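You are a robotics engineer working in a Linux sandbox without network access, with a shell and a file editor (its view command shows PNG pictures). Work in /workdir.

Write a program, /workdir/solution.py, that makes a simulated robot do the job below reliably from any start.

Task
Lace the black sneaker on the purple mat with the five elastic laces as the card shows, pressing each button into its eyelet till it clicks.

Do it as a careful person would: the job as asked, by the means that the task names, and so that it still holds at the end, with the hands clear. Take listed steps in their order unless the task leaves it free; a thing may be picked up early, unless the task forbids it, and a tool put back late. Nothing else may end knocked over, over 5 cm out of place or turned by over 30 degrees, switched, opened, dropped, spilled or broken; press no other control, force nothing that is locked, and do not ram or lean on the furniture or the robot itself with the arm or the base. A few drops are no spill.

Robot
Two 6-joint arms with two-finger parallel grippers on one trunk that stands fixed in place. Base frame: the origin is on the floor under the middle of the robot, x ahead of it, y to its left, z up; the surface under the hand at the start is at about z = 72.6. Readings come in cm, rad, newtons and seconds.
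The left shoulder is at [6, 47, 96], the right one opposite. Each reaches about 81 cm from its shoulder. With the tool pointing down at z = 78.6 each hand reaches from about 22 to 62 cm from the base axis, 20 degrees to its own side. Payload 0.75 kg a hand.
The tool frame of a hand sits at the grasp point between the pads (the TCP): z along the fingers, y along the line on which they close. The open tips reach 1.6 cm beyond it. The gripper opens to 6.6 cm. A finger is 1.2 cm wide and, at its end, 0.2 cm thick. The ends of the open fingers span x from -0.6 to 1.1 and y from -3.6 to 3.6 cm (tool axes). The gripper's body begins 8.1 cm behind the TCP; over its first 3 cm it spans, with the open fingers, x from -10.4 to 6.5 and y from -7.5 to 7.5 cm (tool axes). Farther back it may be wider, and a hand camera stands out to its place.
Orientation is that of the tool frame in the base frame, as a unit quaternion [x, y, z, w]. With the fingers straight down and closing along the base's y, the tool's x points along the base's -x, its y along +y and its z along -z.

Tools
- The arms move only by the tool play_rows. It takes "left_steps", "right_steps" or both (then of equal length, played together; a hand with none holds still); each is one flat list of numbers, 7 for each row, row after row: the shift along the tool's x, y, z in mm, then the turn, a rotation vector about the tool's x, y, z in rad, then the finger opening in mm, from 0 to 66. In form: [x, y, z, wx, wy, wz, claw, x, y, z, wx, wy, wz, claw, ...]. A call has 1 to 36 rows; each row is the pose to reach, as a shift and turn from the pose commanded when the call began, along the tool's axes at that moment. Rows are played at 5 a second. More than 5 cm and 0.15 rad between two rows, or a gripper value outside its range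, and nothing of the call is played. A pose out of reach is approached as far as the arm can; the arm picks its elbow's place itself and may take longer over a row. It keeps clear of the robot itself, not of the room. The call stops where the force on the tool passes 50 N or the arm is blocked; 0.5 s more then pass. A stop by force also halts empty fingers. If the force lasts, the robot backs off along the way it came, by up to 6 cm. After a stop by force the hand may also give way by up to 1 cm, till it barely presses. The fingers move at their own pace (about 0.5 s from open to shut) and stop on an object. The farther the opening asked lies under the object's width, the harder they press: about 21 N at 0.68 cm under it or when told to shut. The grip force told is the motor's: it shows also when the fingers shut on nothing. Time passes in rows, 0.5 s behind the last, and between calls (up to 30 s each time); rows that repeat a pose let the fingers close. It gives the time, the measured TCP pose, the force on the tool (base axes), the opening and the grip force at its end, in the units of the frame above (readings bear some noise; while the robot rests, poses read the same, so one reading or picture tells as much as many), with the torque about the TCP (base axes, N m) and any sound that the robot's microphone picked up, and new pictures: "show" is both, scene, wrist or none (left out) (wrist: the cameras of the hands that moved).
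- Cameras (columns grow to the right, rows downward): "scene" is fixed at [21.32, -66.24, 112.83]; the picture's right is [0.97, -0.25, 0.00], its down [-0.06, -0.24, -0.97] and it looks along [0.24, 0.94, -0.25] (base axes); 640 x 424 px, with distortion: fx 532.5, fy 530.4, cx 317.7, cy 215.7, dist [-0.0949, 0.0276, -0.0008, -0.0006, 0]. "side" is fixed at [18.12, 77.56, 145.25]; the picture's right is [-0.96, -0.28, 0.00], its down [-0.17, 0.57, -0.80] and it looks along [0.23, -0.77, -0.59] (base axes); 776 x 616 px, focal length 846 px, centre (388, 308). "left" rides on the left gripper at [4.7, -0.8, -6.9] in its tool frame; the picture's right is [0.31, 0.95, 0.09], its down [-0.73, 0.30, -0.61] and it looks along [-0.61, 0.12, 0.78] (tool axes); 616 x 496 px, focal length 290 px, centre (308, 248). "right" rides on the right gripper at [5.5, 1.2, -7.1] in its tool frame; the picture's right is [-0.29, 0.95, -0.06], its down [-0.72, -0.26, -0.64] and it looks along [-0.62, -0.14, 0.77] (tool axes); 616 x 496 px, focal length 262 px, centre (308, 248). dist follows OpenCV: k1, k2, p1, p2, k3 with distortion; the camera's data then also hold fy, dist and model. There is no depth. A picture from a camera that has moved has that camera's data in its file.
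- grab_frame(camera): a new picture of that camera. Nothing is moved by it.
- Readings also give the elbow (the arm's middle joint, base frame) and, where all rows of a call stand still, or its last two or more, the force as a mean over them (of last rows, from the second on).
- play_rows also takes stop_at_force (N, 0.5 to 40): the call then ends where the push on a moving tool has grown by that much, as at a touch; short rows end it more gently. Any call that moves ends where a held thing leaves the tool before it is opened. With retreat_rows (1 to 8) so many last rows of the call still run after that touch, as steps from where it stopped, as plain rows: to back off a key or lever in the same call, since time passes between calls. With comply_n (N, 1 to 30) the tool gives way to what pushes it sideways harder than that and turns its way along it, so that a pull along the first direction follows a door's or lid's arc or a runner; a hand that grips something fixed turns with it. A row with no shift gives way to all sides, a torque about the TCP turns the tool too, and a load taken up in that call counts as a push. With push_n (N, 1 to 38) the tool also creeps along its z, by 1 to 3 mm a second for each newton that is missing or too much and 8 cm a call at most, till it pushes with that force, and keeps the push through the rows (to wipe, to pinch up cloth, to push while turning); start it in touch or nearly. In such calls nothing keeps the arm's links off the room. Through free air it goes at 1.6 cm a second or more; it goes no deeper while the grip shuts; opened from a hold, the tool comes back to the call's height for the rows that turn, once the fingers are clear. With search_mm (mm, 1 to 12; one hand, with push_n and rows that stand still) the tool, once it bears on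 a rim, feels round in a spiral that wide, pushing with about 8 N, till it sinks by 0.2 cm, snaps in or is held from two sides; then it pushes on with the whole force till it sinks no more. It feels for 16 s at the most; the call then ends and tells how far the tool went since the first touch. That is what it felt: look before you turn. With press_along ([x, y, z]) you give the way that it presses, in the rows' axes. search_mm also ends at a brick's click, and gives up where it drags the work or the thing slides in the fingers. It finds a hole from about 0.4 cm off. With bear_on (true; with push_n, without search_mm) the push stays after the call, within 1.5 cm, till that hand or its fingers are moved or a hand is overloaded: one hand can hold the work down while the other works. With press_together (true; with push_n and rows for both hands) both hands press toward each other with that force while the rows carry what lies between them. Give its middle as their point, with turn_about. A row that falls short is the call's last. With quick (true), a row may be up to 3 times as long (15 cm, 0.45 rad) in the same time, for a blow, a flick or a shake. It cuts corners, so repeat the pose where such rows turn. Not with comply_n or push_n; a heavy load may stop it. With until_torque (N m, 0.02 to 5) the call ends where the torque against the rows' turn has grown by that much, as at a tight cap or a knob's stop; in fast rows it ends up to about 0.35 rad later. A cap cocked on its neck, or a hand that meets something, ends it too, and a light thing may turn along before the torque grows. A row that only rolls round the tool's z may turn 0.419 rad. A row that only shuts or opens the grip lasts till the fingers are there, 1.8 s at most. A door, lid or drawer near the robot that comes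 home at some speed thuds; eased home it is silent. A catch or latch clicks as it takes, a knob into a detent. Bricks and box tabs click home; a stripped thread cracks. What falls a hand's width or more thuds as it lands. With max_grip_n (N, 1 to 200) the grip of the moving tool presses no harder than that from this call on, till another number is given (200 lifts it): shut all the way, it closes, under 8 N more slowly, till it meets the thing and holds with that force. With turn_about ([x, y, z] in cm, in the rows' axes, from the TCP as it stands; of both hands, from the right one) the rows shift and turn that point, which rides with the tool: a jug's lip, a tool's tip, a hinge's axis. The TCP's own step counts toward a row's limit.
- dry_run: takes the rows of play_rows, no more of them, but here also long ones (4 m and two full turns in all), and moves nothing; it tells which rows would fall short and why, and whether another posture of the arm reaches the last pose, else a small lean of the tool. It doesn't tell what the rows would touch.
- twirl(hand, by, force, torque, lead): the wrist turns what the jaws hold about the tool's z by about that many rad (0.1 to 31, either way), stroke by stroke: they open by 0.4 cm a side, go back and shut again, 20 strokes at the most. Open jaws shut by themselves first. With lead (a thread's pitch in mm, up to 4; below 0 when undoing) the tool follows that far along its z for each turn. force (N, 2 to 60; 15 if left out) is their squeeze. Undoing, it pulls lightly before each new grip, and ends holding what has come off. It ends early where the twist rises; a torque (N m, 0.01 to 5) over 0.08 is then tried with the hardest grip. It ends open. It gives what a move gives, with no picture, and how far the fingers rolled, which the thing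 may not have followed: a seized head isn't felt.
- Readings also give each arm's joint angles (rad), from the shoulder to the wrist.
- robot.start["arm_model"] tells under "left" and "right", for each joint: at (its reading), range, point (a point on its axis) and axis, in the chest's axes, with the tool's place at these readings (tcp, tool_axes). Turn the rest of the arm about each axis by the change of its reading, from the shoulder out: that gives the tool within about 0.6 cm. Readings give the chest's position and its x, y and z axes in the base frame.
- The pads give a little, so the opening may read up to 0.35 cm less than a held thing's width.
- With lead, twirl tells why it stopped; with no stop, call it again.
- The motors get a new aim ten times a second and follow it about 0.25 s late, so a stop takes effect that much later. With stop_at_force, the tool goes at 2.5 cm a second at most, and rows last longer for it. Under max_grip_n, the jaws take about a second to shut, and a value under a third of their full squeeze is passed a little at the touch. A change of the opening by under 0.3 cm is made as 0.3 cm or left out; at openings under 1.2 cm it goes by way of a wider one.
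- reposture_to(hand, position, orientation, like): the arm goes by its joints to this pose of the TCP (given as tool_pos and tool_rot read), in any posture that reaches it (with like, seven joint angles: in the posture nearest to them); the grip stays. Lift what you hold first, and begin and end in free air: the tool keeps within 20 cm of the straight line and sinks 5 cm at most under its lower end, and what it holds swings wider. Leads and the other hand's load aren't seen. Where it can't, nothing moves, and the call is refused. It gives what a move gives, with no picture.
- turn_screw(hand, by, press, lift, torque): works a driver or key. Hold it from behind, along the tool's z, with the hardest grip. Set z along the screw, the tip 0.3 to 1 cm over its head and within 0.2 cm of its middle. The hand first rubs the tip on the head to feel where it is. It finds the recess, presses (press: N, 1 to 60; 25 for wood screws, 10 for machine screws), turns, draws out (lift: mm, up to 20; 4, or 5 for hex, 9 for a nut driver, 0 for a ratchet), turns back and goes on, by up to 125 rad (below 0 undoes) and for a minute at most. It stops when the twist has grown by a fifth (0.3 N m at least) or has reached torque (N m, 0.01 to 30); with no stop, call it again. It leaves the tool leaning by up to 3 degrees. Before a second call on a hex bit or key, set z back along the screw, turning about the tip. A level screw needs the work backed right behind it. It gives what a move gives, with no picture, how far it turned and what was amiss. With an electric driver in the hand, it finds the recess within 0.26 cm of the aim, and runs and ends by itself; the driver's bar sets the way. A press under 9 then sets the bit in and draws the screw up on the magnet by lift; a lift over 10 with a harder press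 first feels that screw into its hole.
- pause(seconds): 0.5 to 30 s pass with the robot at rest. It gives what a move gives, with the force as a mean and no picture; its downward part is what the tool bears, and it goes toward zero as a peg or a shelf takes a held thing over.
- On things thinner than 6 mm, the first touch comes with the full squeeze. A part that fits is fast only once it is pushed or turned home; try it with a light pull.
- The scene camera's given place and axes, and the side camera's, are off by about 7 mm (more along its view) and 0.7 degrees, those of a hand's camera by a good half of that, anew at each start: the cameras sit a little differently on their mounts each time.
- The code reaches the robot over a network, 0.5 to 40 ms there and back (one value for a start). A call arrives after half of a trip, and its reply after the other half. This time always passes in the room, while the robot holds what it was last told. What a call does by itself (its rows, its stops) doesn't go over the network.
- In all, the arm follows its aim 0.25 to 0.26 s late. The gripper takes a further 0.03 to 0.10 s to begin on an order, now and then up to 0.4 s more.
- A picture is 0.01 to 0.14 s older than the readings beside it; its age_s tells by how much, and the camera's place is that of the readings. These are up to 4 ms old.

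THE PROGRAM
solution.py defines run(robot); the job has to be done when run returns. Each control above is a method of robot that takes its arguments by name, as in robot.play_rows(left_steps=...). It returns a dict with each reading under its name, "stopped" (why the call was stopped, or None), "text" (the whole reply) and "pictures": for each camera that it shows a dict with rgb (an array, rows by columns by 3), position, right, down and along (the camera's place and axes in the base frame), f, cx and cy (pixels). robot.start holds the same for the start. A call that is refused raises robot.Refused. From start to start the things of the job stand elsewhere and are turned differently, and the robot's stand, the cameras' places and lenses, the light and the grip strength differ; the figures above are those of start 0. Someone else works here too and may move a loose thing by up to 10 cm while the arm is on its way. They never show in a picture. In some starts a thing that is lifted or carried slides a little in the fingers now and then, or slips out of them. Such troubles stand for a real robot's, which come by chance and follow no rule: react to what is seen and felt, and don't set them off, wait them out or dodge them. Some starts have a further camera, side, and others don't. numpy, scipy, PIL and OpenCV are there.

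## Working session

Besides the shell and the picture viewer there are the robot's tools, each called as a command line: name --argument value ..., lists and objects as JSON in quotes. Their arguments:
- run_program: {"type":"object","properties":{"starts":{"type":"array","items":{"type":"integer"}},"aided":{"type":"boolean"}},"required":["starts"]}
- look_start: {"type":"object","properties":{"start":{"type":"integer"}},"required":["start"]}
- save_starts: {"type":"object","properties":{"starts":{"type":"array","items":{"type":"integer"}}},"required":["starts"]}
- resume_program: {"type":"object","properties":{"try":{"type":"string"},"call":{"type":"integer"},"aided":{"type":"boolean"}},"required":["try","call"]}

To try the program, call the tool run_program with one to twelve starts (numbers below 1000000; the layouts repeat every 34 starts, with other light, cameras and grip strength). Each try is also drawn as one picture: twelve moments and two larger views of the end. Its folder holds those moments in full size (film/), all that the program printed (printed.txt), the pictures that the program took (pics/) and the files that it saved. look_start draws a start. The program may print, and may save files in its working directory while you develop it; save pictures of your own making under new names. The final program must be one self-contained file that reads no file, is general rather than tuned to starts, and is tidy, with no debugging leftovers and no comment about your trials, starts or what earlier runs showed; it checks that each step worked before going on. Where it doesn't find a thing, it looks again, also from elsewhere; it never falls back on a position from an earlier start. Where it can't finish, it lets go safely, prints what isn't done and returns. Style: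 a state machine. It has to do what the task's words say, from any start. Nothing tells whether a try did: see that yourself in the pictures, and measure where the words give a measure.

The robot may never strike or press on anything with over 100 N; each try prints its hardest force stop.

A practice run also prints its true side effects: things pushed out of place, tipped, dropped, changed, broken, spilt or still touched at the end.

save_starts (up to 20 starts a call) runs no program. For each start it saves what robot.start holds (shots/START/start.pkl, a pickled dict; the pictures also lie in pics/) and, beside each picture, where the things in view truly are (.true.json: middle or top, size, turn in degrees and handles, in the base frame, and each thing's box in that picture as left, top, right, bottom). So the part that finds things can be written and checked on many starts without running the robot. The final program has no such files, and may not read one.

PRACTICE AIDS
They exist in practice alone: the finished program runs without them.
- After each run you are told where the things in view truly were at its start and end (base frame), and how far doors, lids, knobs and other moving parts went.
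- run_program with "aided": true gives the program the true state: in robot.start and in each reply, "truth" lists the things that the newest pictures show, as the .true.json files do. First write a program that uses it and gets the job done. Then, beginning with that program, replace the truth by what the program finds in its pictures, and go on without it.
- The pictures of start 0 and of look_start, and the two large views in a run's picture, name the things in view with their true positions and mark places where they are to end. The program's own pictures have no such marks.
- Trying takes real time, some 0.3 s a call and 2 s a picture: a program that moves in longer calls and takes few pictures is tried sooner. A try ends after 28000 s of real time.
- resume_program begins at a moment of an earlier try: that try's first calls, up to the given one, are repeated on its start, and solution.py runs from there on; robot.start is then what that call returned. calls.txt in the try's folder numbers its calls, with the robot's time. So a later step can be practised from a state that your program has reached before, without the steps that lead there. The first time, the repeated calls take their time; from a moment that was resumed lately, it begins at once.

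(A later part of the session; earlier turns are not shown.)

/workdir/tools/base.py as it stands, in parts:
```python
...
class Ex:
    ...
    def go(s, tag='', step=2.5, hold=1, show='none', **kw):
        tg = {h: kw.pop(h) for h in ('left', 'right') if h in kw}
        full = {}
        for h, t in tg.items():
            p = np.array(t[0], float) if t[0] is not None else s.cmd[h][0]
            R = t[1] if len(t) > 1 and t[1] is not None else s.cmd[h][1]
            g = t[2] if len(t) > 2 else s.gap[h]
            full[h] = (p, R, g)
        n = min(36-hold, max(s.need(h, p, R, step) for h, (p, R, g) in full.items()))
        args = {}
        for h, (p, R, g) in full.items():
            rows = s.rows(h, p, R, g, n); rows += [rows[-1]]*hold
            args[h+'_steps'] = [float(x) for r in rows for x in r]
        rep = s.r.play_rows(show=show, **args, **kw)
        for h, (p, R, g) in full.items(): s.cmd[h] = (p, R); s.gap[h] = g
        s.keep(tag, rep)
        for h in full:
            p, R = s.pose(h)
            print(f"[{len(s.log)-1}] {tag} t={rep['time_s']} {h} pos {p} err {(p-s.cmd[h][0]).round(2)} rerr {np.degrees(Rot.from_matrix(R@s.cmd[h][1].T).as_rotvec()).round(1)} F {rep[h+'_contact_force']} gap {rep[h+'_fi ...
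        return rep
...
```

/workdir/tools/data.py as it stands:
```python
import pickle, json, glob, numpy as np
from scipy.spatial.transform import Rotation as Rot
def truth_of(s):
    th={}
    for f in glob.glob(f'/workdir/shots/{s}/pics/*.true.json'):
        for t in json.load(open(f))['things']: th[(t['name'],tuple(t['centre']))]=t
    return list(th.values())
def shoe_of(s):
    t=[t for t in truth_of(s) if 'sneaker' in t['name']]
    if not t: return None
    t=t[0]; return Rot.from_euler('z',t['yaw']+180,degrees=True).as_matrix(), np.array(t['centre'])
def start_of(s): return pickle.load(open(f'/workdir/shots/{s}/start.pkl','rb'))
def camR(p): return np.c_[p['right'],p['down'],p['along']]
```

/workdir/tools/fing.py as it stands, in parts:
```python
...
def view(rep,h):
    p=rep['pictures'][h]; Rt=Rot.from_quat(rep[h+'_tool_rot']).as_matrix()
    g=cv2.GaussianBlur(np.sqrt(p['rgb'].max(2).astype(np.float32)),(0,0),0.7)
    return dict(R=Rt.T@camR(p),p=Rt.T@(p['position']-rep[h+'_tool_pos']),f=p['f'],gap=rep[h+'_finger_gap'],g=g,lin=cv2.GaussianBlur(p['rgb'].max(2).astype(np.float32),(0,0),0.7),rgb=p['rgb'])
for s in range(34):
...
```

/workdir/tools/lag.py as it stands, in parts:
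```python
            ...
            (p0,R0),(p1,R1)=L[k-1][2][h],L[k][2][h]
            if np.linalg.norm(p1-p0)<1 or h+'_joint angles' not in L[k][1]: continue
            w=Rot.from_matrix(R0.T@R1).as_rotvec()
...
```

View /workdir/view/a.png

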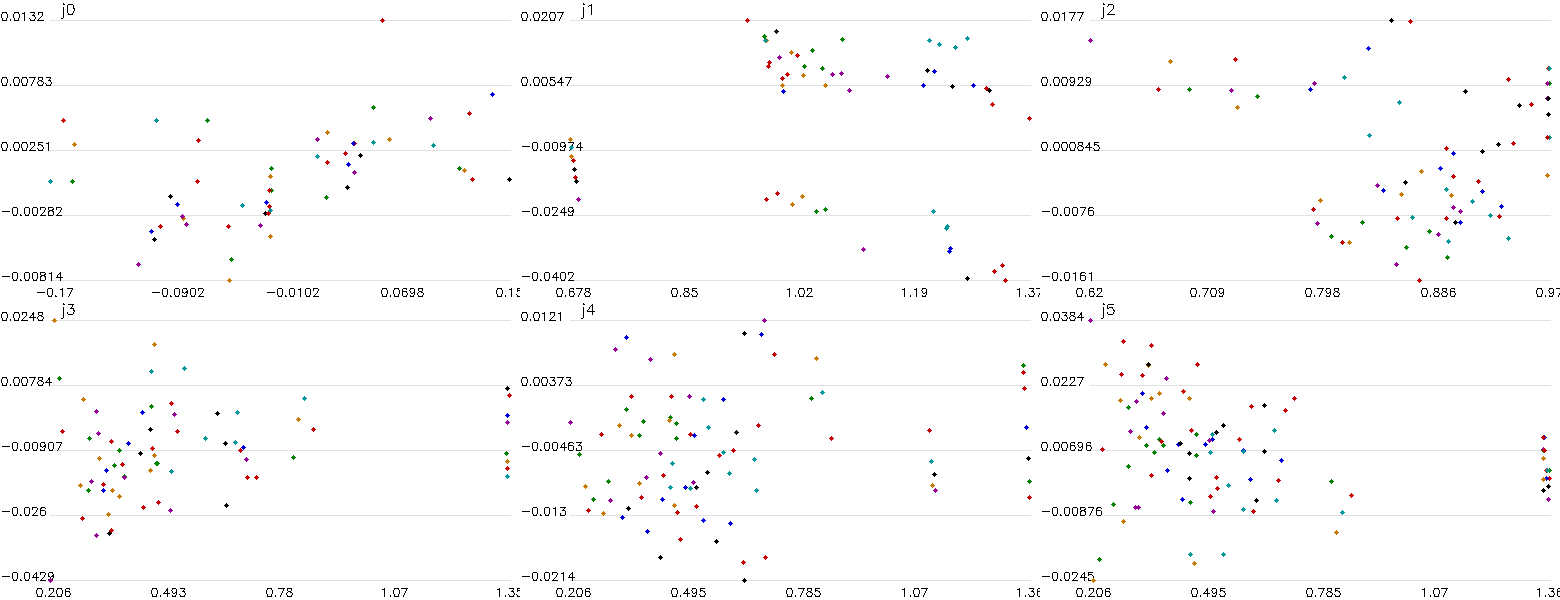

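```bash
cd /workdir; mkdir -p src; cat > src/10_geometry.py <<'E'
import itertools

import cv2
import numpy as np
from scipy.ndimage import map_coordinates
from scipy.spatial.transform import Rotation

UP = np.array([0.0, 0.0, 1.0])


# ---------------------------------------------------------------- geometry (cm, rad)

def unit(v):
    v = np.asarray(v, float)
    return v / np.linalg.norm(v, axis=-1, keepdims=True)


def spin(vector):
    return Rotation.from_rotvec(vector).as_matrix()


def spin_of(matrix):
    return Rotation.from_matrix(matrix).as_rotvec()


def about_z(angle):
    c, s = np.cos(angle), np.sin(angle)
    return np.array([[c, -s, 0], [s, c, 0], [0, 0, 1.0]])


def about_y(angle):
    c, s = np.cos(angle), np.sin(angle)
    return np.array([[c, 0, s], [0, 1.0, 0], [-s, 0, c]])


def frame(axes=None, origin=(0, 0, 0)):
    pose = np.eye(4)
    if axes is not None:
        pose[:3, :3] = axes
    pose[:3, 3] = origin
    return pose


def axes_along(z, x_near=None):
    """Axes whose z is given and whose x lies as near as it can to x_near."""
    z = unit(z)
    x = np.eye(3)[np.argmin(abs(z))] if x_near is None else np.asarray(x_near, float)
    x = unit(x - z * (x @ z))
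    return np.column_stack([x, np.cross(z, x), z])


def inverse(pose):
    return frame(pose[:3, :3].T, -pose[:3, :3].T @ pose[:3, 3])


def carry(pose, points):
    return np.asarray(points, float) @ pose[:3, :3].T + pose[:3, 3]


def shifted(pose, shift):
    return frame(pose[:3, :3], pose[:3, 3] + shift)


def between(a, b, part):
    turn = spin(part * spin_of(a[:3, :3].T @ b[:3, :3]))
    return frame(a[:3, :3] @ turn, a[:3, 3] + part * (b[:3, 3] - a[:3, 3]))


def offset(a, b):
    """Shift and turn that lead from pose a to pose b, in the outer axes."""
    return np.r_[b[:3, 3] - a[:3, 3], spin_of(b[:3, :3] @ a[:3, :3].T)]


def angle_between(a, b):
    return np.arccos(np.clip(unit(a) @ unit(b), -1, 1))


def turn_onto(a, b):
    """The smallest turn that takes direction a to direction b."""
    axis = np.cross(unit(a), unit(b))
    return spin(axis / max(np.linalg.norm(axis), 1e-9) * angle_between(a, b))


def heading(azimuth, tilt):
    """A direction that leans by tilt from straight down, toward azimuth."""
    return np.array([np.sin(tilt) * np.cos(azimuth), np.sin(tilt) * np.sin(azimuth), -np.cos(tilt)])


E
cat > src/20_arm.py <<'E'
# ---------------------------------------------------------------- the arms

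UPPER_ARM, ELBOW_BEND, FOREARM, HAND = 30.585, 0.1960, 30.0, 19.97
JOINT_LOW = np.array([-3.0, -1.78, 0.10, -2.98, -1.78, -2.98])
JOINT_HIGH = np.array([3.0, 1.20, 3.05, 2.98, 2.14, 2.98])


class Chain:
    """Kinematics of one arm. Its six joints are counted so that both arms turn the same way."""

    def __init__(self, shoulder, mirrored):
        self.shoulder = np.array(shoulder, float)
        self.signs = np.array([-1, 1, 1, -1, 1, -1]) if mirrored else np.ones(6)

    def from_reading(self, angles):
        return np.delete(np.array(angles, float), 2) * self.signs

    def to_reading(self, q):
        return [float(a) for a in np.insert(q * self.signs, 2, 0.0)]

    def forward(self, q):
        waist = about_z(q[0])
        fore = waist @ about_y(q[1] + q[2])
        wrist = self.shoulder + UPPER_ARM * (waist @ about_y(q[1] + ELBOW_BEND))[:, 2] + FOREARM * fore[:, 2]
        axes = fore @ about_z(q[3]) @ about_y(q[4]) @ about_z(q[5])
        return frame(axes, wrist + HAND * axes[:, 2])

    def jacobian(self, q):
        here = self.forward(q)
        return np.column_stack([offset(here, self.forward(q + 1e-5 * e)) / 1e-5 for e in np.eye(6)])

    def place_wrist(self, wrist):
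        """The first three joints for a place of the wrist; None beyond reach."""
        w = wrist - self.shoulder
        cosine = (w @ w - UPPER_ARM ** 2 - FOREARM ** 2) / (2 * UPPER_ARM * FOREARM)
        if abs(cosine) > 1:
            return None
        fold = np.arccos(cosine)
        lean = np.arctan2(np.hypot(w[0], w[1]), w[2]) - np.arctan2(FOREARM * np.sin(fold), UPPER_ARM + FOREARM * cosine)
        return np.array([np.arctan2(w[1], w[0]), lean - ELBOW_BEND, fold + ELBOW_BEND])

    def postures(self, pose):
        """The joint angles within their ranges that give this pose."""
        arm = self.place_wrist(pose[:3, 3] - HAND * pose[:3, 2])
        if arm is None:
            return []
        m = (about_z(arm[0]) @ about_y(arm[1] + arm[2])).T @ pose[:3, :3]
        found = []
        for s in (1, -1):
            q = np.r_[arm, np.arctan2(s * m[1, 2], s * m[0, 2]), s * np.arccos(np.clip(m[2, 2], -1, 1)),
                      np.arctan2(s * m[2, 1], -s * m[2, 0])]
            if np.all(q > JOINT_LOW) and np.all(q < JOINT_HIGH):
                found.append(q)
        return found

    def follow(self, q, pose, point=(0, 0, 0), stiff=0.3):
        """Joints near q that put a point of the tool where it is in pose, and its axes about so."""
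        grip = frame(None, point)
        weight = np.array([1, 1, 1, 6, 6, 6.0])
        start = q
        for _ in range(8):
            here = self.forward(q)
            jac = self.jacobian(q)
            jac[:3] += np.cross(jac[3:].T, here[:3, :3] @ np.asarray(point, float)).T
            a = np.vstack([weight[:, None] * jac, stiff * np.eye(6)])
            b = np.r_[weight * offset(here @ grip, pose @ grip), stiff * (start - q)]
            step = np.linalg.lstsq(a, b, rcond=None)[0]
            q = np.clip(q + step * min(1.0, 0.3 / max(abs(step).max(), 1e-9)), JOINT_LOW, JOINT_HIGH)
            if abs(step).max() < 2e-4:
                break
        return q


class Hand:
    """What is known of one arm: its readings, its last command, its camera and its load."""

    def __init__(self, name, start):
        self.name = name
        shoulder = np.array(start['chest position']) + start['arm_model'][name]['point'][1]
        self.chain = Chain(shoulder, name == 'left')
        self.read(start)
        self.command = self.pose
        self.opening = min(6.6, self.gap)
        self.lag_fix = np.zeros((2, 6))
        self.camera_fix = np.eye(4)
        self.view = None
        self.held = None

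    def read(self, reply):
        name = self.name
        if name + '_tool_pos' in reply:
            self.pose = frame(Rotation.from_quat(reply[name + '_tool_rot']).as_matrix(), reply[name + '_tool_pos'])
            self.q = self.chain.from_reading(reply[name + '_joint angles'])
            self.gap = reply[name + '_finger_gap']
            self.force = np.array(reply[name + '_contact_force'])

    def lag(self, q, way):
        """How far each joint rests behind its command; way is from -1 (it falls) to 1 (it rises)."""
        load = np.sin(q[1] + ELBOW_BEND) + 0.6 * np.sin(q[1] + q[2])
        middle = np.array([0, -0.005 - 0.03 * max(load - 1, -0.15), 0.001, 0, 0, 0])
        half = np.array([0.0027, 0.004 + 0.012 * load, 0.008, 0.005, 0.005, 0.004])
        return middle + way * half + (1 - way) / 2 * self.lag_fix[0] + (1 + way) / 2 * self.lag_fix[1]

    def commands(self, path):
        """The joint commands that make the arm go along path in spite of its friction."""
        steps = np.diff([self.q, *path], axis=0)
        ways = np.clip(steps / 0.002, -1, 1)
        return [q + self.lag(q, way) for q, way in zip(path, ways)], ways[-1]

    def learn_lag(self, before, goal, way):
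        """After a free move, fit the lag to what the joints did."""
        miss = np.clip(goal - self.q, -0.012, 0.012)
        for j in np.nonzero(abs(way) == 1)[0]:
            side = int(way[j] > 0)
            stuck = (self.q[j] - before[j]) * way[j] < 0.001
            self.lag_fix[side, j] += (0.8 if stuck else 0.5) * miss[j]
            self.lag_fix[1 - side, j] += (0.0 if stuck else 0.25) * miss[j]
        self.lag_fix = np.clip(self.lag_fix, -0.025, 0.025)


class Blocked(Exception):
    """A move did not end as planned."""


class Rig:
    """Both arms, moved along paths of joint angles."""

    def __init__(self, robot):
        self.robot = robot
        self.left, self.right = Hand('left', robot.start), Hand('right', robot.start)
        self.hands = (self.left, self.right)
        self.take(robot.start)

    def take(self, reply):
        for hand in self.hands:
            hand.read(reply)
            picture = (reply.get('pictures') or {}).get(hand.name)
            if picture is not None:
                hand.view = View(picture, hand)
        return reply

    def look(self, hand):
        self.take(self.robot.grab_frame(camera=hand.name))
        return hand.view

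    def play(self, poses, **options):
        """One call: commanded poses, row by row, for each hand in poses."""
        for hand, rows in poses.items():
            back = inverse(hand.command)
            steps = [np.r_[10 * (back @ p)[:3, 3], spin_of((back @ p)[:3, :3]), 10 * hand.opening] for p in rows]
            options[hand.name + '_steps'] = [float(x) for x in np.concatenate(steps)]
        reply = self.take(self.robot.play_rows(**options))
        for hand, rows in poses.items():
            hand.command = rows[-1]
        return reply

    def move(self, paths, rest=1, look=False):
        """Take the hands along their paths, which are equally long."""
        before = {hand: hand.q for hand in paths}
        rows, ways = {}, {}
        for hand, path in paths.items():
            commands, ways[hand] = hand.commands(path)
            rows[hand] = [hand.command] + [hand.chain.forward(q) for q in commands]
        fine = {hand: [] for hand in paths}
        for k in range(len(next(iter(paths.values())))):
            gaps = np.array([offset(r[k], r[k + 1]) for r in rows.values()])
            parts = 1 + int(max(np.linalg.norm(gaps[:, :3], axis=1).max() / 4.5, np.linalg.norm(gaps[:, 3:], axis=1).max() / 0.14))
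            for hand, r in rows.items():
                fine[hand] += [between(r[k], r[k + 1], (i + 1) / parts) for i in range(parts)]
        for r in fine.values():
            r += [r[-1]] * rest
        count = len(next(iter(fine.values())))
        for first in range(0, count, 36):
            show = 'wrist' if look and first + 36 >= count else 'none'
            reply = self.play({hand: r[first:first + 36] for hand, r in fine.items()}, show=show)
            if reply['stopped']:
                raise Blocked(reply['stopped'])
        for hand, path in paths.items():
            hand.learn_lag(before[hand], path[-1], ways[hand])
        return reply

    def line(self, hand, poses, pace=2.0, point=(0, 0, 0), q=None):
        """Joints along straight lines through poses, pace cm a row."""
        q = hand.q if q is None else q
        here, path = hand.chain.forward(q), []
        for pose in poses:
            gap = offset(here, pose)
            count = 1 + int(max(np.linalg.norm(gap[:3]) / pace, np.linalg.norm(gap[3:]) / 0.1))
            for k in range(count):
                q = hand.chain.follow(q, between(here, pose, (k + 1) / count), point)
                path.append(q)
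            here = pose
        return path

    def go(self, hand, *poses, pace=2.0, **options):
        return self.move({hand: self.line(hand, poses, pace)}, **options)

    def swing(self, hand, goal, **options):
        """Go to a posture by the joints, with the tool point on a straight line."""
        return self.move({hand: swing_path(hand.chain, hand.q, goal)}, **options)

    def nudge(self, hand, shift, point=(0, 0, 0), turn=(0, 0, 0), look=True):
        """A small exact shift of a point of the tool, mostly by the joints that stick least."""
        jac = hand.chain.jacobian(hand.q)
        jac[:3] += np.cross(jac[3:].T, hand.pose[:3, :3] @ np.asarray(point, float)).T
        weight = np.array([1, 1, 1, 3, 3, 3.0])
        a = np.vstack([weight[:, None] * jac, np.diag([2, 6, 3, 1, 1, 1.0])])
        step = np.linalg.lstsq(a, np.r_[weight * np.r_[shift, turn], np.zeros(6)], rcond=None)[0]
        count = 1 + int(np.linalg.norm(shift) / 0.6)
        return self.move({hand: [hand.q + step * (k + 1) / count for k in range(count)]}, rest=0, look=look)

    def grip(self, hand, opening, look=False, rows=2):
        hand.opening = opening
        return self.play({hand: [hand.command] * rows}, show='wrist' if look else 'none')

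    def anchor(self, hand, q):
        """Go to a posture in free air by an absolute command, which makes the command known again."""
        pose = hand.chain.forward(q)
        self.take(self.robot.reposture_to(hand=hand.name, position=[float(x) for x in pose[:3, 3]],
                                          orientation=[float(x) for x in Rotation.from_matrix(pose[:3, :3]).as_quat()],
                                          like=hand.chain.to_reading(q)))
        hand.command = pose


def swing_path(chain, start, goal, count=None):
    """Joints that turn the wrist evenly from start to goal while the tool point goes straight."""
    a, b = chain.forward(start)[:3, 3], chain.forward(goal)[:3, 3]
    count = count or 1 + int(max(np.linalg.norm(b - a) / 2.5, abs(goal - start)[3:].sum() / 0.16))
    path = []
    for part in np.arange(1, count + 1) / count:
        q = start + part * (goal - start)
        for _ in range(4):
            miss = a + part * (b - a) - chain.forward(q)[:3, 3]
            jac = chain.jacobian(q)[:3, :5] * [1, 1, 1, 0.3, 0.3]
            q[:5] += [1, 1, 1, 0.3, 0.3] * (jac.T @ np.linalg.solve(jac @ jac.T + 2 * np.eye(3), miss))
            q = np.clip(q, JOINT_LOW, JOINT_HIGH)
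        path.append(q)
    return path


E
cat > src/30_vision.py <<'E'
# ---------------------------------------------------------------- shapes

def turned(profile, count=24):
    """Points of a body that is round about z, from (radius, height) pairs."""
    a = np.linspace(0, 2 * np.pi, count, endpoint=False)
    return np.array([[r * np.cos(t), r * np.sin(t), z] for r, z in profile for t in a])


def finger_corners(gap, side, length):
    """The wedge at a finger's end, in the tool frame."""
    return np.array([[x, side * (gap / 2 + y), TIP_Z - back] for back in (0, length)
                     for x in (-0.08 - 0.36 * back, 0.91 + 0.20 * back) for y in (0.097 * back, 0.16 + 0.44 * back)])


TIP_X, TIP_Z = 0.415, 1.48

# A button's frame sits in the middle of its head; z points along the stud.
HEAD_RADIUS, HEAD_HALF, STUD = 0.55, 0.6, 0.7
HEAD = turned([(0.36, -0.60), (0.49, -0.545), (0.55, -0.41), (0.55, 0.6)], 32)

# Middles and outward axes of the eyelets' faces: the left row from the toe up, then the right row.
# The shoe's frame has x toward the heel and z up.
EYELETS = np.array([[-5.447, 2.115, 1.998], [-3.605, 2.312, 2.538], [-1.673, 2.427, 3.146], [0.160, 2.479, 3.701],
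                    [2.157, 2.587, 4.135], [-5.411, -1.896, 1.979], [-3.475, -2.086, 2.544], [-1.692, -2.200, 3.077],
                    [0.133, -2.250, 3.585], [2.127, -2.314, 4.024]])
EYELET_AXES = unit([[-0.180, 0.136, 0.974], [-0.176, 0.192, 0.965], [-0.153, 0.296, 0.943], [-0.128, 0.445, 0.886],
                    [-0.110, 0.553, 0.826], [-0.157, -0.175, 0.972], [-0.147, -0.258, 0.955], [-0.118, -0.376, 0.919],
                    [-0.086, -0.553, 0.828], [-0.104, -0.645, 0.757]])
HOLE_RADIUS, RING_RADIUS = 0.265, 0.5
SPAN = {'white': 4.15, 'orange': 5.1, 'blue': 5.45}

# Mixes of red, green and blue in which a button is brighter than whatever lies around it.
TINTS = {'blue': [-1.0, 0.7, 0.3], 'orange': [1.0, -1.2, -0.2]}


# ---------------------------------------------------------------- pictures

class View:
    """A hand camera's picture, placed by the arm's readings."""

    def __init__(self, picture, hand):
        self.rgb = picture['rgb']
        self.f, self.centre = picture['f'], np.array([picture['cx'], picture['cy']])
        self.tool, self.gap = hand.pose, hand.gap
        axes = Rotation.from_matrix(np.column_stack([picture['right'], picture['down'], picture['along']])).as_matrix()
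        self.pose = hand.pose @ hand.camera_fix @ inverse(hand.pose) @ frame(axes, picture['position'])
        self.eye = self.pose[:3, 3]
        self.layers = {}

    def layer(self, name):
        if name not in self.layers:
            rgb = self.rgb.astype(np.float32)
            if name in TINTS:
                image = rgb @ np.float32(TINTS[name])
            else:
                image = {'white': rgb.min(axis=2), 'dark': -rgb.max(axis=2), 'hole': -rgb.mean(axis=2)}[name]
            self.layers[name] = cv2.GaussianBlur(image, (0, 0), 0.7)
        return self.layers[name]

    def depth(self, points):
        return (np.asarray(points) - self.eye) @ self.pose[:3, 2]

    def project(self, points):
        p = (np.asarray(points) - self.eye) @ self.pose[:3, :3]
        return p[..., :2] / np.maximum(p[..., 2:], 0.5) * self.f + self.centre

    def ray(self, uv):
        uv = (np.asarray(uv, float) - self.centre) / self.f
        return unit(np.concatenate([uv, np.ones_like(uv[..., :1])], axis=-1) @ self.pose[:3, :3].T)

    def at_height(self, uv, z):
        ray = self.ray(uv)
        return self.eye + ray * ((z - self.eye[2]) / np.minimum(ray[..., 2], -0.05))[..., None]

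    def sample(self, name, uv):
        return map_coordinates(self.layer(name), [uv[..., 1], uv[..., 0]], order=1, mode='nearest')

    def inside(self, points, margin=3):
        uv = self.project(points)
        size = np.array(self.rgb.shape[1::-1])
        return (self.depth(points) > 2) & np.all((uv > margin) & (uv < size - 1 - margin), axis=-1)

    def clear(self, points, margin=0.06):
        """Which points are in the picture and not behind the hand's own fingers."""
        back = inverse(self.tool)
        eye, ends = carry(back, self.eye), carry(back, points)
        seen = self.inside(points)
        for side in (-1, 1):
            walls = np.array([[0, 0, 1], [1, 0, 0.20], [-1, 0, 0.36], [0, -side, -0.097], [0, side, 0.44]])
            limits = walls @ [0, side * self.gap / 2, TIP_Z] + np.array([0, 0.91, 0.08, 0, 0.16]) + margin
            rate = (ends - eye) @ walls.T
            part = (limits - walls @ eye) / np.where(abs(rate) < 1e-9, 1e-9, rate)
            enter = np.where(rate < 0, part, 0).max(axis=-1)
            leave = np.where(rate >= 0, part, 1).min(axis=-1)
            seen &= enter >= np.minimum(leave, 1)
        return seen

    def outline(self, points, spacing=2.5):
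        """Points along the outline of a convex body, and the outward directions there in the picture."""
        uv = self.project(points)
        hull = cv2.convexHull(uv.astype(np.float32), returnPoints=False).ravel()
        hull = np.r_[hull, hull[0]]
        edges = np.diff(uv[hull], axis=0)
        run = np.r_[0, np.cumsum(np.linalg.norm(edges, axis=1) + 1e-9)]
        count = int(np.clip(run[-1] / spacing, 12, 160))
        at = (np.arange(count) + 0.5) / count * run[-1]
        k = np.searchsorted(run, at) - 1
        part = ((at - run[k]) / np.diff(run)[k])[:, None]
        depth = self.depth(points)[:, None]
        part = part * depth[hull[k]] / (part * depth[hull[k]] + (1 - part) * depth[hull[k + 1]])
        rim = points[hull[k]] + part * (points[hull[k + 1]] - points[hull[k]])
        normals = unit(edges[k][:, ::-1] * [1, -1] + 1e-9)
        return rim, normals * np.sign(((self.project(rim) - uv.mean(axis=0)) * normals).sum(axis=1))[:, None]

    def edges(self, name, uv, normals, reach):
        """Along each normal, where the layer falls most steeply, and by how much."""
        along = np.arange(-reach - 1, reach + 1.01, 0.25)
        values = self.sample(name, uv[:, None] + along[:, None] * normals[:, None])
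        fall = values[:, :-8] - values[:, 8:]
        best = fall.argmax(axis=1)
        k = np.clip(best, 1, fall.shape[1] - 2)
        a, b, c = (fall[np.arange(len(uv)), k + i] for i in (-1, 0, 1))
        place = along[k + 4] + 0.125 * np.clip((a - c) / np.minimum(a - 2 * b + c, -1e-6), -1, 1)
        return place, np.where(best == k, b, 0.0)


class Fit:
    """A pose fitted to outlines, with its information matrix and how well each part was seen."""

    def __init__(self, pose, information, support, counts):
        self.pose, self.information, self.support, self.counts = pose, information, support, counts

    def spread(self, point, across=None):
        """Standard deviation of a point of the body, leaving out the direction across."""
        jac = np.hstack([np.eye(3), np.cross(np.eye(3), np.asarray(point, float)).T])
        if across is not None:
            jac = (np.eye(3) - np.outer(across, across)) @ jac
        return np.sqrt(np.trace(jac @ np.linalg.solve(self.information, jac.T)))


def fit_outlines(parts, guess, sigma, reaches, expected=None, mask=None):
    """Move a rigid body till its outlines lie on the edges in the pictures.

    parts: (view, layer, points of a convex part in the body's frame); sigma: how far the body may
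    lie from expected, along and about its own axes; mask(view, points): which points can be seen.
    """
    pose, expected = guess, guess if expected is None else expected
    prior = np.diag(1 / np.asarray(sigma, float) ** 2)
    for reach in reaches:
        information, support, counts = prior.copy(), [], []
        error = inverse(pose) @ expected
        pull = prior @ np.r_[error[:3, 3], spin_of(error[:3, :3])]
        for view, layer, points in parts:
            rim, normals = view.outline(carry(pose, points))
            seen = view.clear(rim) if mask is None else mask(view, rim)
            rim, normals = rim[seen], normals[seen]
            counts.append(len(rim))
            if len(rim) < 4:
                support.append(0.0)
                continue
            uv = view.project(rim)
            place, fall = view.edges(layer, uv, normals, reach)
            good = fall > max(4.0, 0.25 * np.percentile(fall, 75))
            weight = good / (1 + (place / (0.3 * reach)) ** 2) / 0.6 ** 2
            support.append(float(np.mean(good & (abs(place) < 1.0))))
            slope = np.column_stack([((view.project(rim + 0.01 * axis) - uv) * normals).sum(axis=1) / 0.01
                                     for axis in pose[:3, :3].T])
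            jac = np.hstack([slope, np.cross(carry(inverse(pose), rim), slope)])
            information += (jac.T * weight) @ jac
            pull += (jac.T * weight) @ place
        step = np.linalg.solve(information, pull)
        pose = pose @ frame(spin(step[3:]), step[:3])
    return Fit(pose, information, np.array(support), np.array(counts))


def best_shift(parts, pose, shifts, width=2.0, mask=None):
    """Of these shifts of a body, the one that lays its outlines best on edges."""
    total, count = np.zeros(len(shifts)), 0
    for view, layer, points in parts:
        rim, normals = view.outline(carry(pose, points), 4.0)
        moved = rim + shifts[:, None]
        uv = view.project(moved)
        fall = view.sample(layer, uv - width * normals) - view.sample(layer, uv + width * normals)
        seen = view.clear(moved) if mask is None else mask(view, moved)
        total += (np.tanh(fall / 40) * seen).sum(axis=1)
        count += len(rim)
    k = int(total.argmax())
    return shifted(pose, shifts[k]), total[k] / max(count, 1)


def shift_grid(ray, across, along, step, layers):
    """Shifts on a grid: by up to across sideways to ray, by up to along in its direction."""
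    side = np.arange(-across, across + 1e-6, step)
    return np.array(list(itertools.product(side, side, np.linspace(-along, along, layers)))) @ axes_along(ray).T


def find_camera_fix(views):
    """From pictures of the fingers at several openings: how the camera truly sits on the hand."""
    parts = []
    for view in views:
        view.pose = inverse(view.tool) @ view.pose
        view.eye, view.tool = view.pose[:3, 3], np.eye(4)
    eye = views[0].eye
    for view in views:
        parts += [(view, 'dark', finger_corners(view.gap, side, 3.2) - eye) for side in (-1, 1)]
    start = frame(None, eye)
    ray = unit([TIP_X, 0, TIP_Z] - eye)
    pose = start

    def near_tip(view, points):
        return view.inside(points) & (points[..., 2] - pose[2, 3] + eye[2] > TIP_Z - 2.4)

    for across, along, step, layers, width in ((1.3, 1.8, 0.13, 10, 3.0), (0.2, 0.3, 0.05, 5, 1.5)):
        total = []
        shifts = shift_grid(ray, across, along, step, layers)
        for view, layer, points in parts:
            rim, normals = view.outline(carry(pose, points), 3.0)
            keep = near_tip(view, rim)
            uv = view.project(rim[keep] + shifts[:, None])
            fall = view.sample(layer, uv - width * normals[keep]) - view.sample(layer, uv + width * normals[keep])
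            total.append(np.tanh(fall / 25).mean(axis=1))
        pose = shifted(pose, shifts[np.argmax(np.sum(total, axis=0))])
    fit = fit_outlines(parts, pose, [0.6] * 3 + [0.007] * 3, (4, 3, 2, 2, 2), start, near_tip)
    return inverse(fit.pose @ inverse(start)), fit.support.mean()


E
cat > tools/t_cal.py <<'E'
import sys,time; sys.path.insert(0,'tools')
from data import *
exec(''.join(open(f).read() for f in sorted(glob.glob('src/[123]*.py'))))
np.set_printoptions(precision=3,suppress=True,linewidth=170)
X=pickle.load(open('view/camx.pkl','rb'))
for s in (7,11,4,18):
    st=start_of(s)
    for h in ('left','right'):
        H=Hand(h,st); reps=[r for t,r,c in pickle.load(open(f'runs/006_start{s}/log.pkl','rb')) if t=='cal' and h in r['pictures']]
        for pick in ((0,3),(1,2,4),(0,)):
            vs=[]
            for k in pick: H.read(reps[k]); vs.append(View(reps[k]['pictures'][h],H))
            t=time.time(); F,sup=find_camera_fix(vs); tip=carry(inverse(F),[TIP_X,0,TIP_Z])-[TIP_X,0,TIP_Z]
            print(s,h,pick,tip,np.degrees(spin_of(F[:3,:3])),round(sup,2),round(time.time()-t,1))
E
python3 tools/t_cal.py
```

```text
7 left (0, 3) [-0.558 -0.239  0.366] [ 0.57  -0.277  0.46 ] 0.81 0.2
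7 left (1, 2, 4) [-0.559 -0.251  0.361] [-0.08  -0.147 -0.069] 0.76 0.2
7 left (0,) [-0.534 -0.22   0.324] [-0.118 -0.165 -0.12 ] 0.85 0.1
7 right (0, 3) [ 0.296 -0.096 -0.245] [-0.831  0.103  0.124] 0.88 0.1
7 right (1, 2, 4) [ 0.315 -0.117 -0.243] [-0.224  0.115  0.5  ] 0.86 0.2
7 right (0,) [ 0.319 -0.119 -0.268] [-0.134  0.201  0.613] 0.9 0.1
11 left (0, 3) [-0.535 -0.397  0.289] [-0.121  0.319 -0.318] 0.66 0.1
11 left (1, 2, 4) [-0.536 -0.381  0.292] [-0.18   0.383 -0.395] 0.71 0.2
11 left (0,) [-0.536 -0.396  0.286] [-0.112  0.375 -0.32 ] 0.93 0.1
11 right (0, 3) [-0.008  0.053 -0.104] [ 0.472 -0.045  0.211] 0.97 0.1
11 right (1, 2, 4) [ 0.005  0.053 -0.132] [ 0.215 -0.121 -0.001] 0.95 0.2
11 right (0,) [-0.017  0.057 -0.085] [ 0.242 -0.044  0.049] 0.96 0.1
4 left (0, 3) [-0.116 -0.015  0.097] [-0.122  0.095 -0.408] 0.69 0.1
4 left (1, 2, 4) [-0.105 -0.014  0.045] [-0.447  0.206 -0.855] 0.76 0.2
4 left (0,) [-0.153 -0.037  0.177] [-0.084  0.297 -0.176] 0.74 0.1
4 right (0, 3) [ 0.054  0.636 -0.499] [ 0.557 -0.102  0.262] 0.88 0.1
4 right (1, 2, 4) [ 0.05   0.638 -0.454] [ 0.199 -0.07   0.085] 0.84 0.2
4 right (0,) [ 0.053  0.648 -0.486] [ 0.156 -0.115 -0.053] 1.0 0.1
18 left (0, 3) [ 0.466 -0.193 -0.42 ] [0.324 0.056 0.225] 0.85 0.1
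18 left (1, 2, 4) [ 0.456 -0.2   -0.442] [0.27  0.07  0.321] 0.76 0.2
18 left (0,) [ 0.463 -0.191 -0.438] [0.073 0.139 0.068] 0.88 0.1
18 right (0, 3) [0.005 0.513 0.037] [-0.491  0.023 -0.146] 0.95 0.1
18 right (1, 2, 4) [-0.03   0.504  0.102] [-0.647  0.149 -0.422] 0.85 0.2
18 right (0,) [0.005 0.5   0.023] [0.123 0.085 0.209] 0.95 0.1
```

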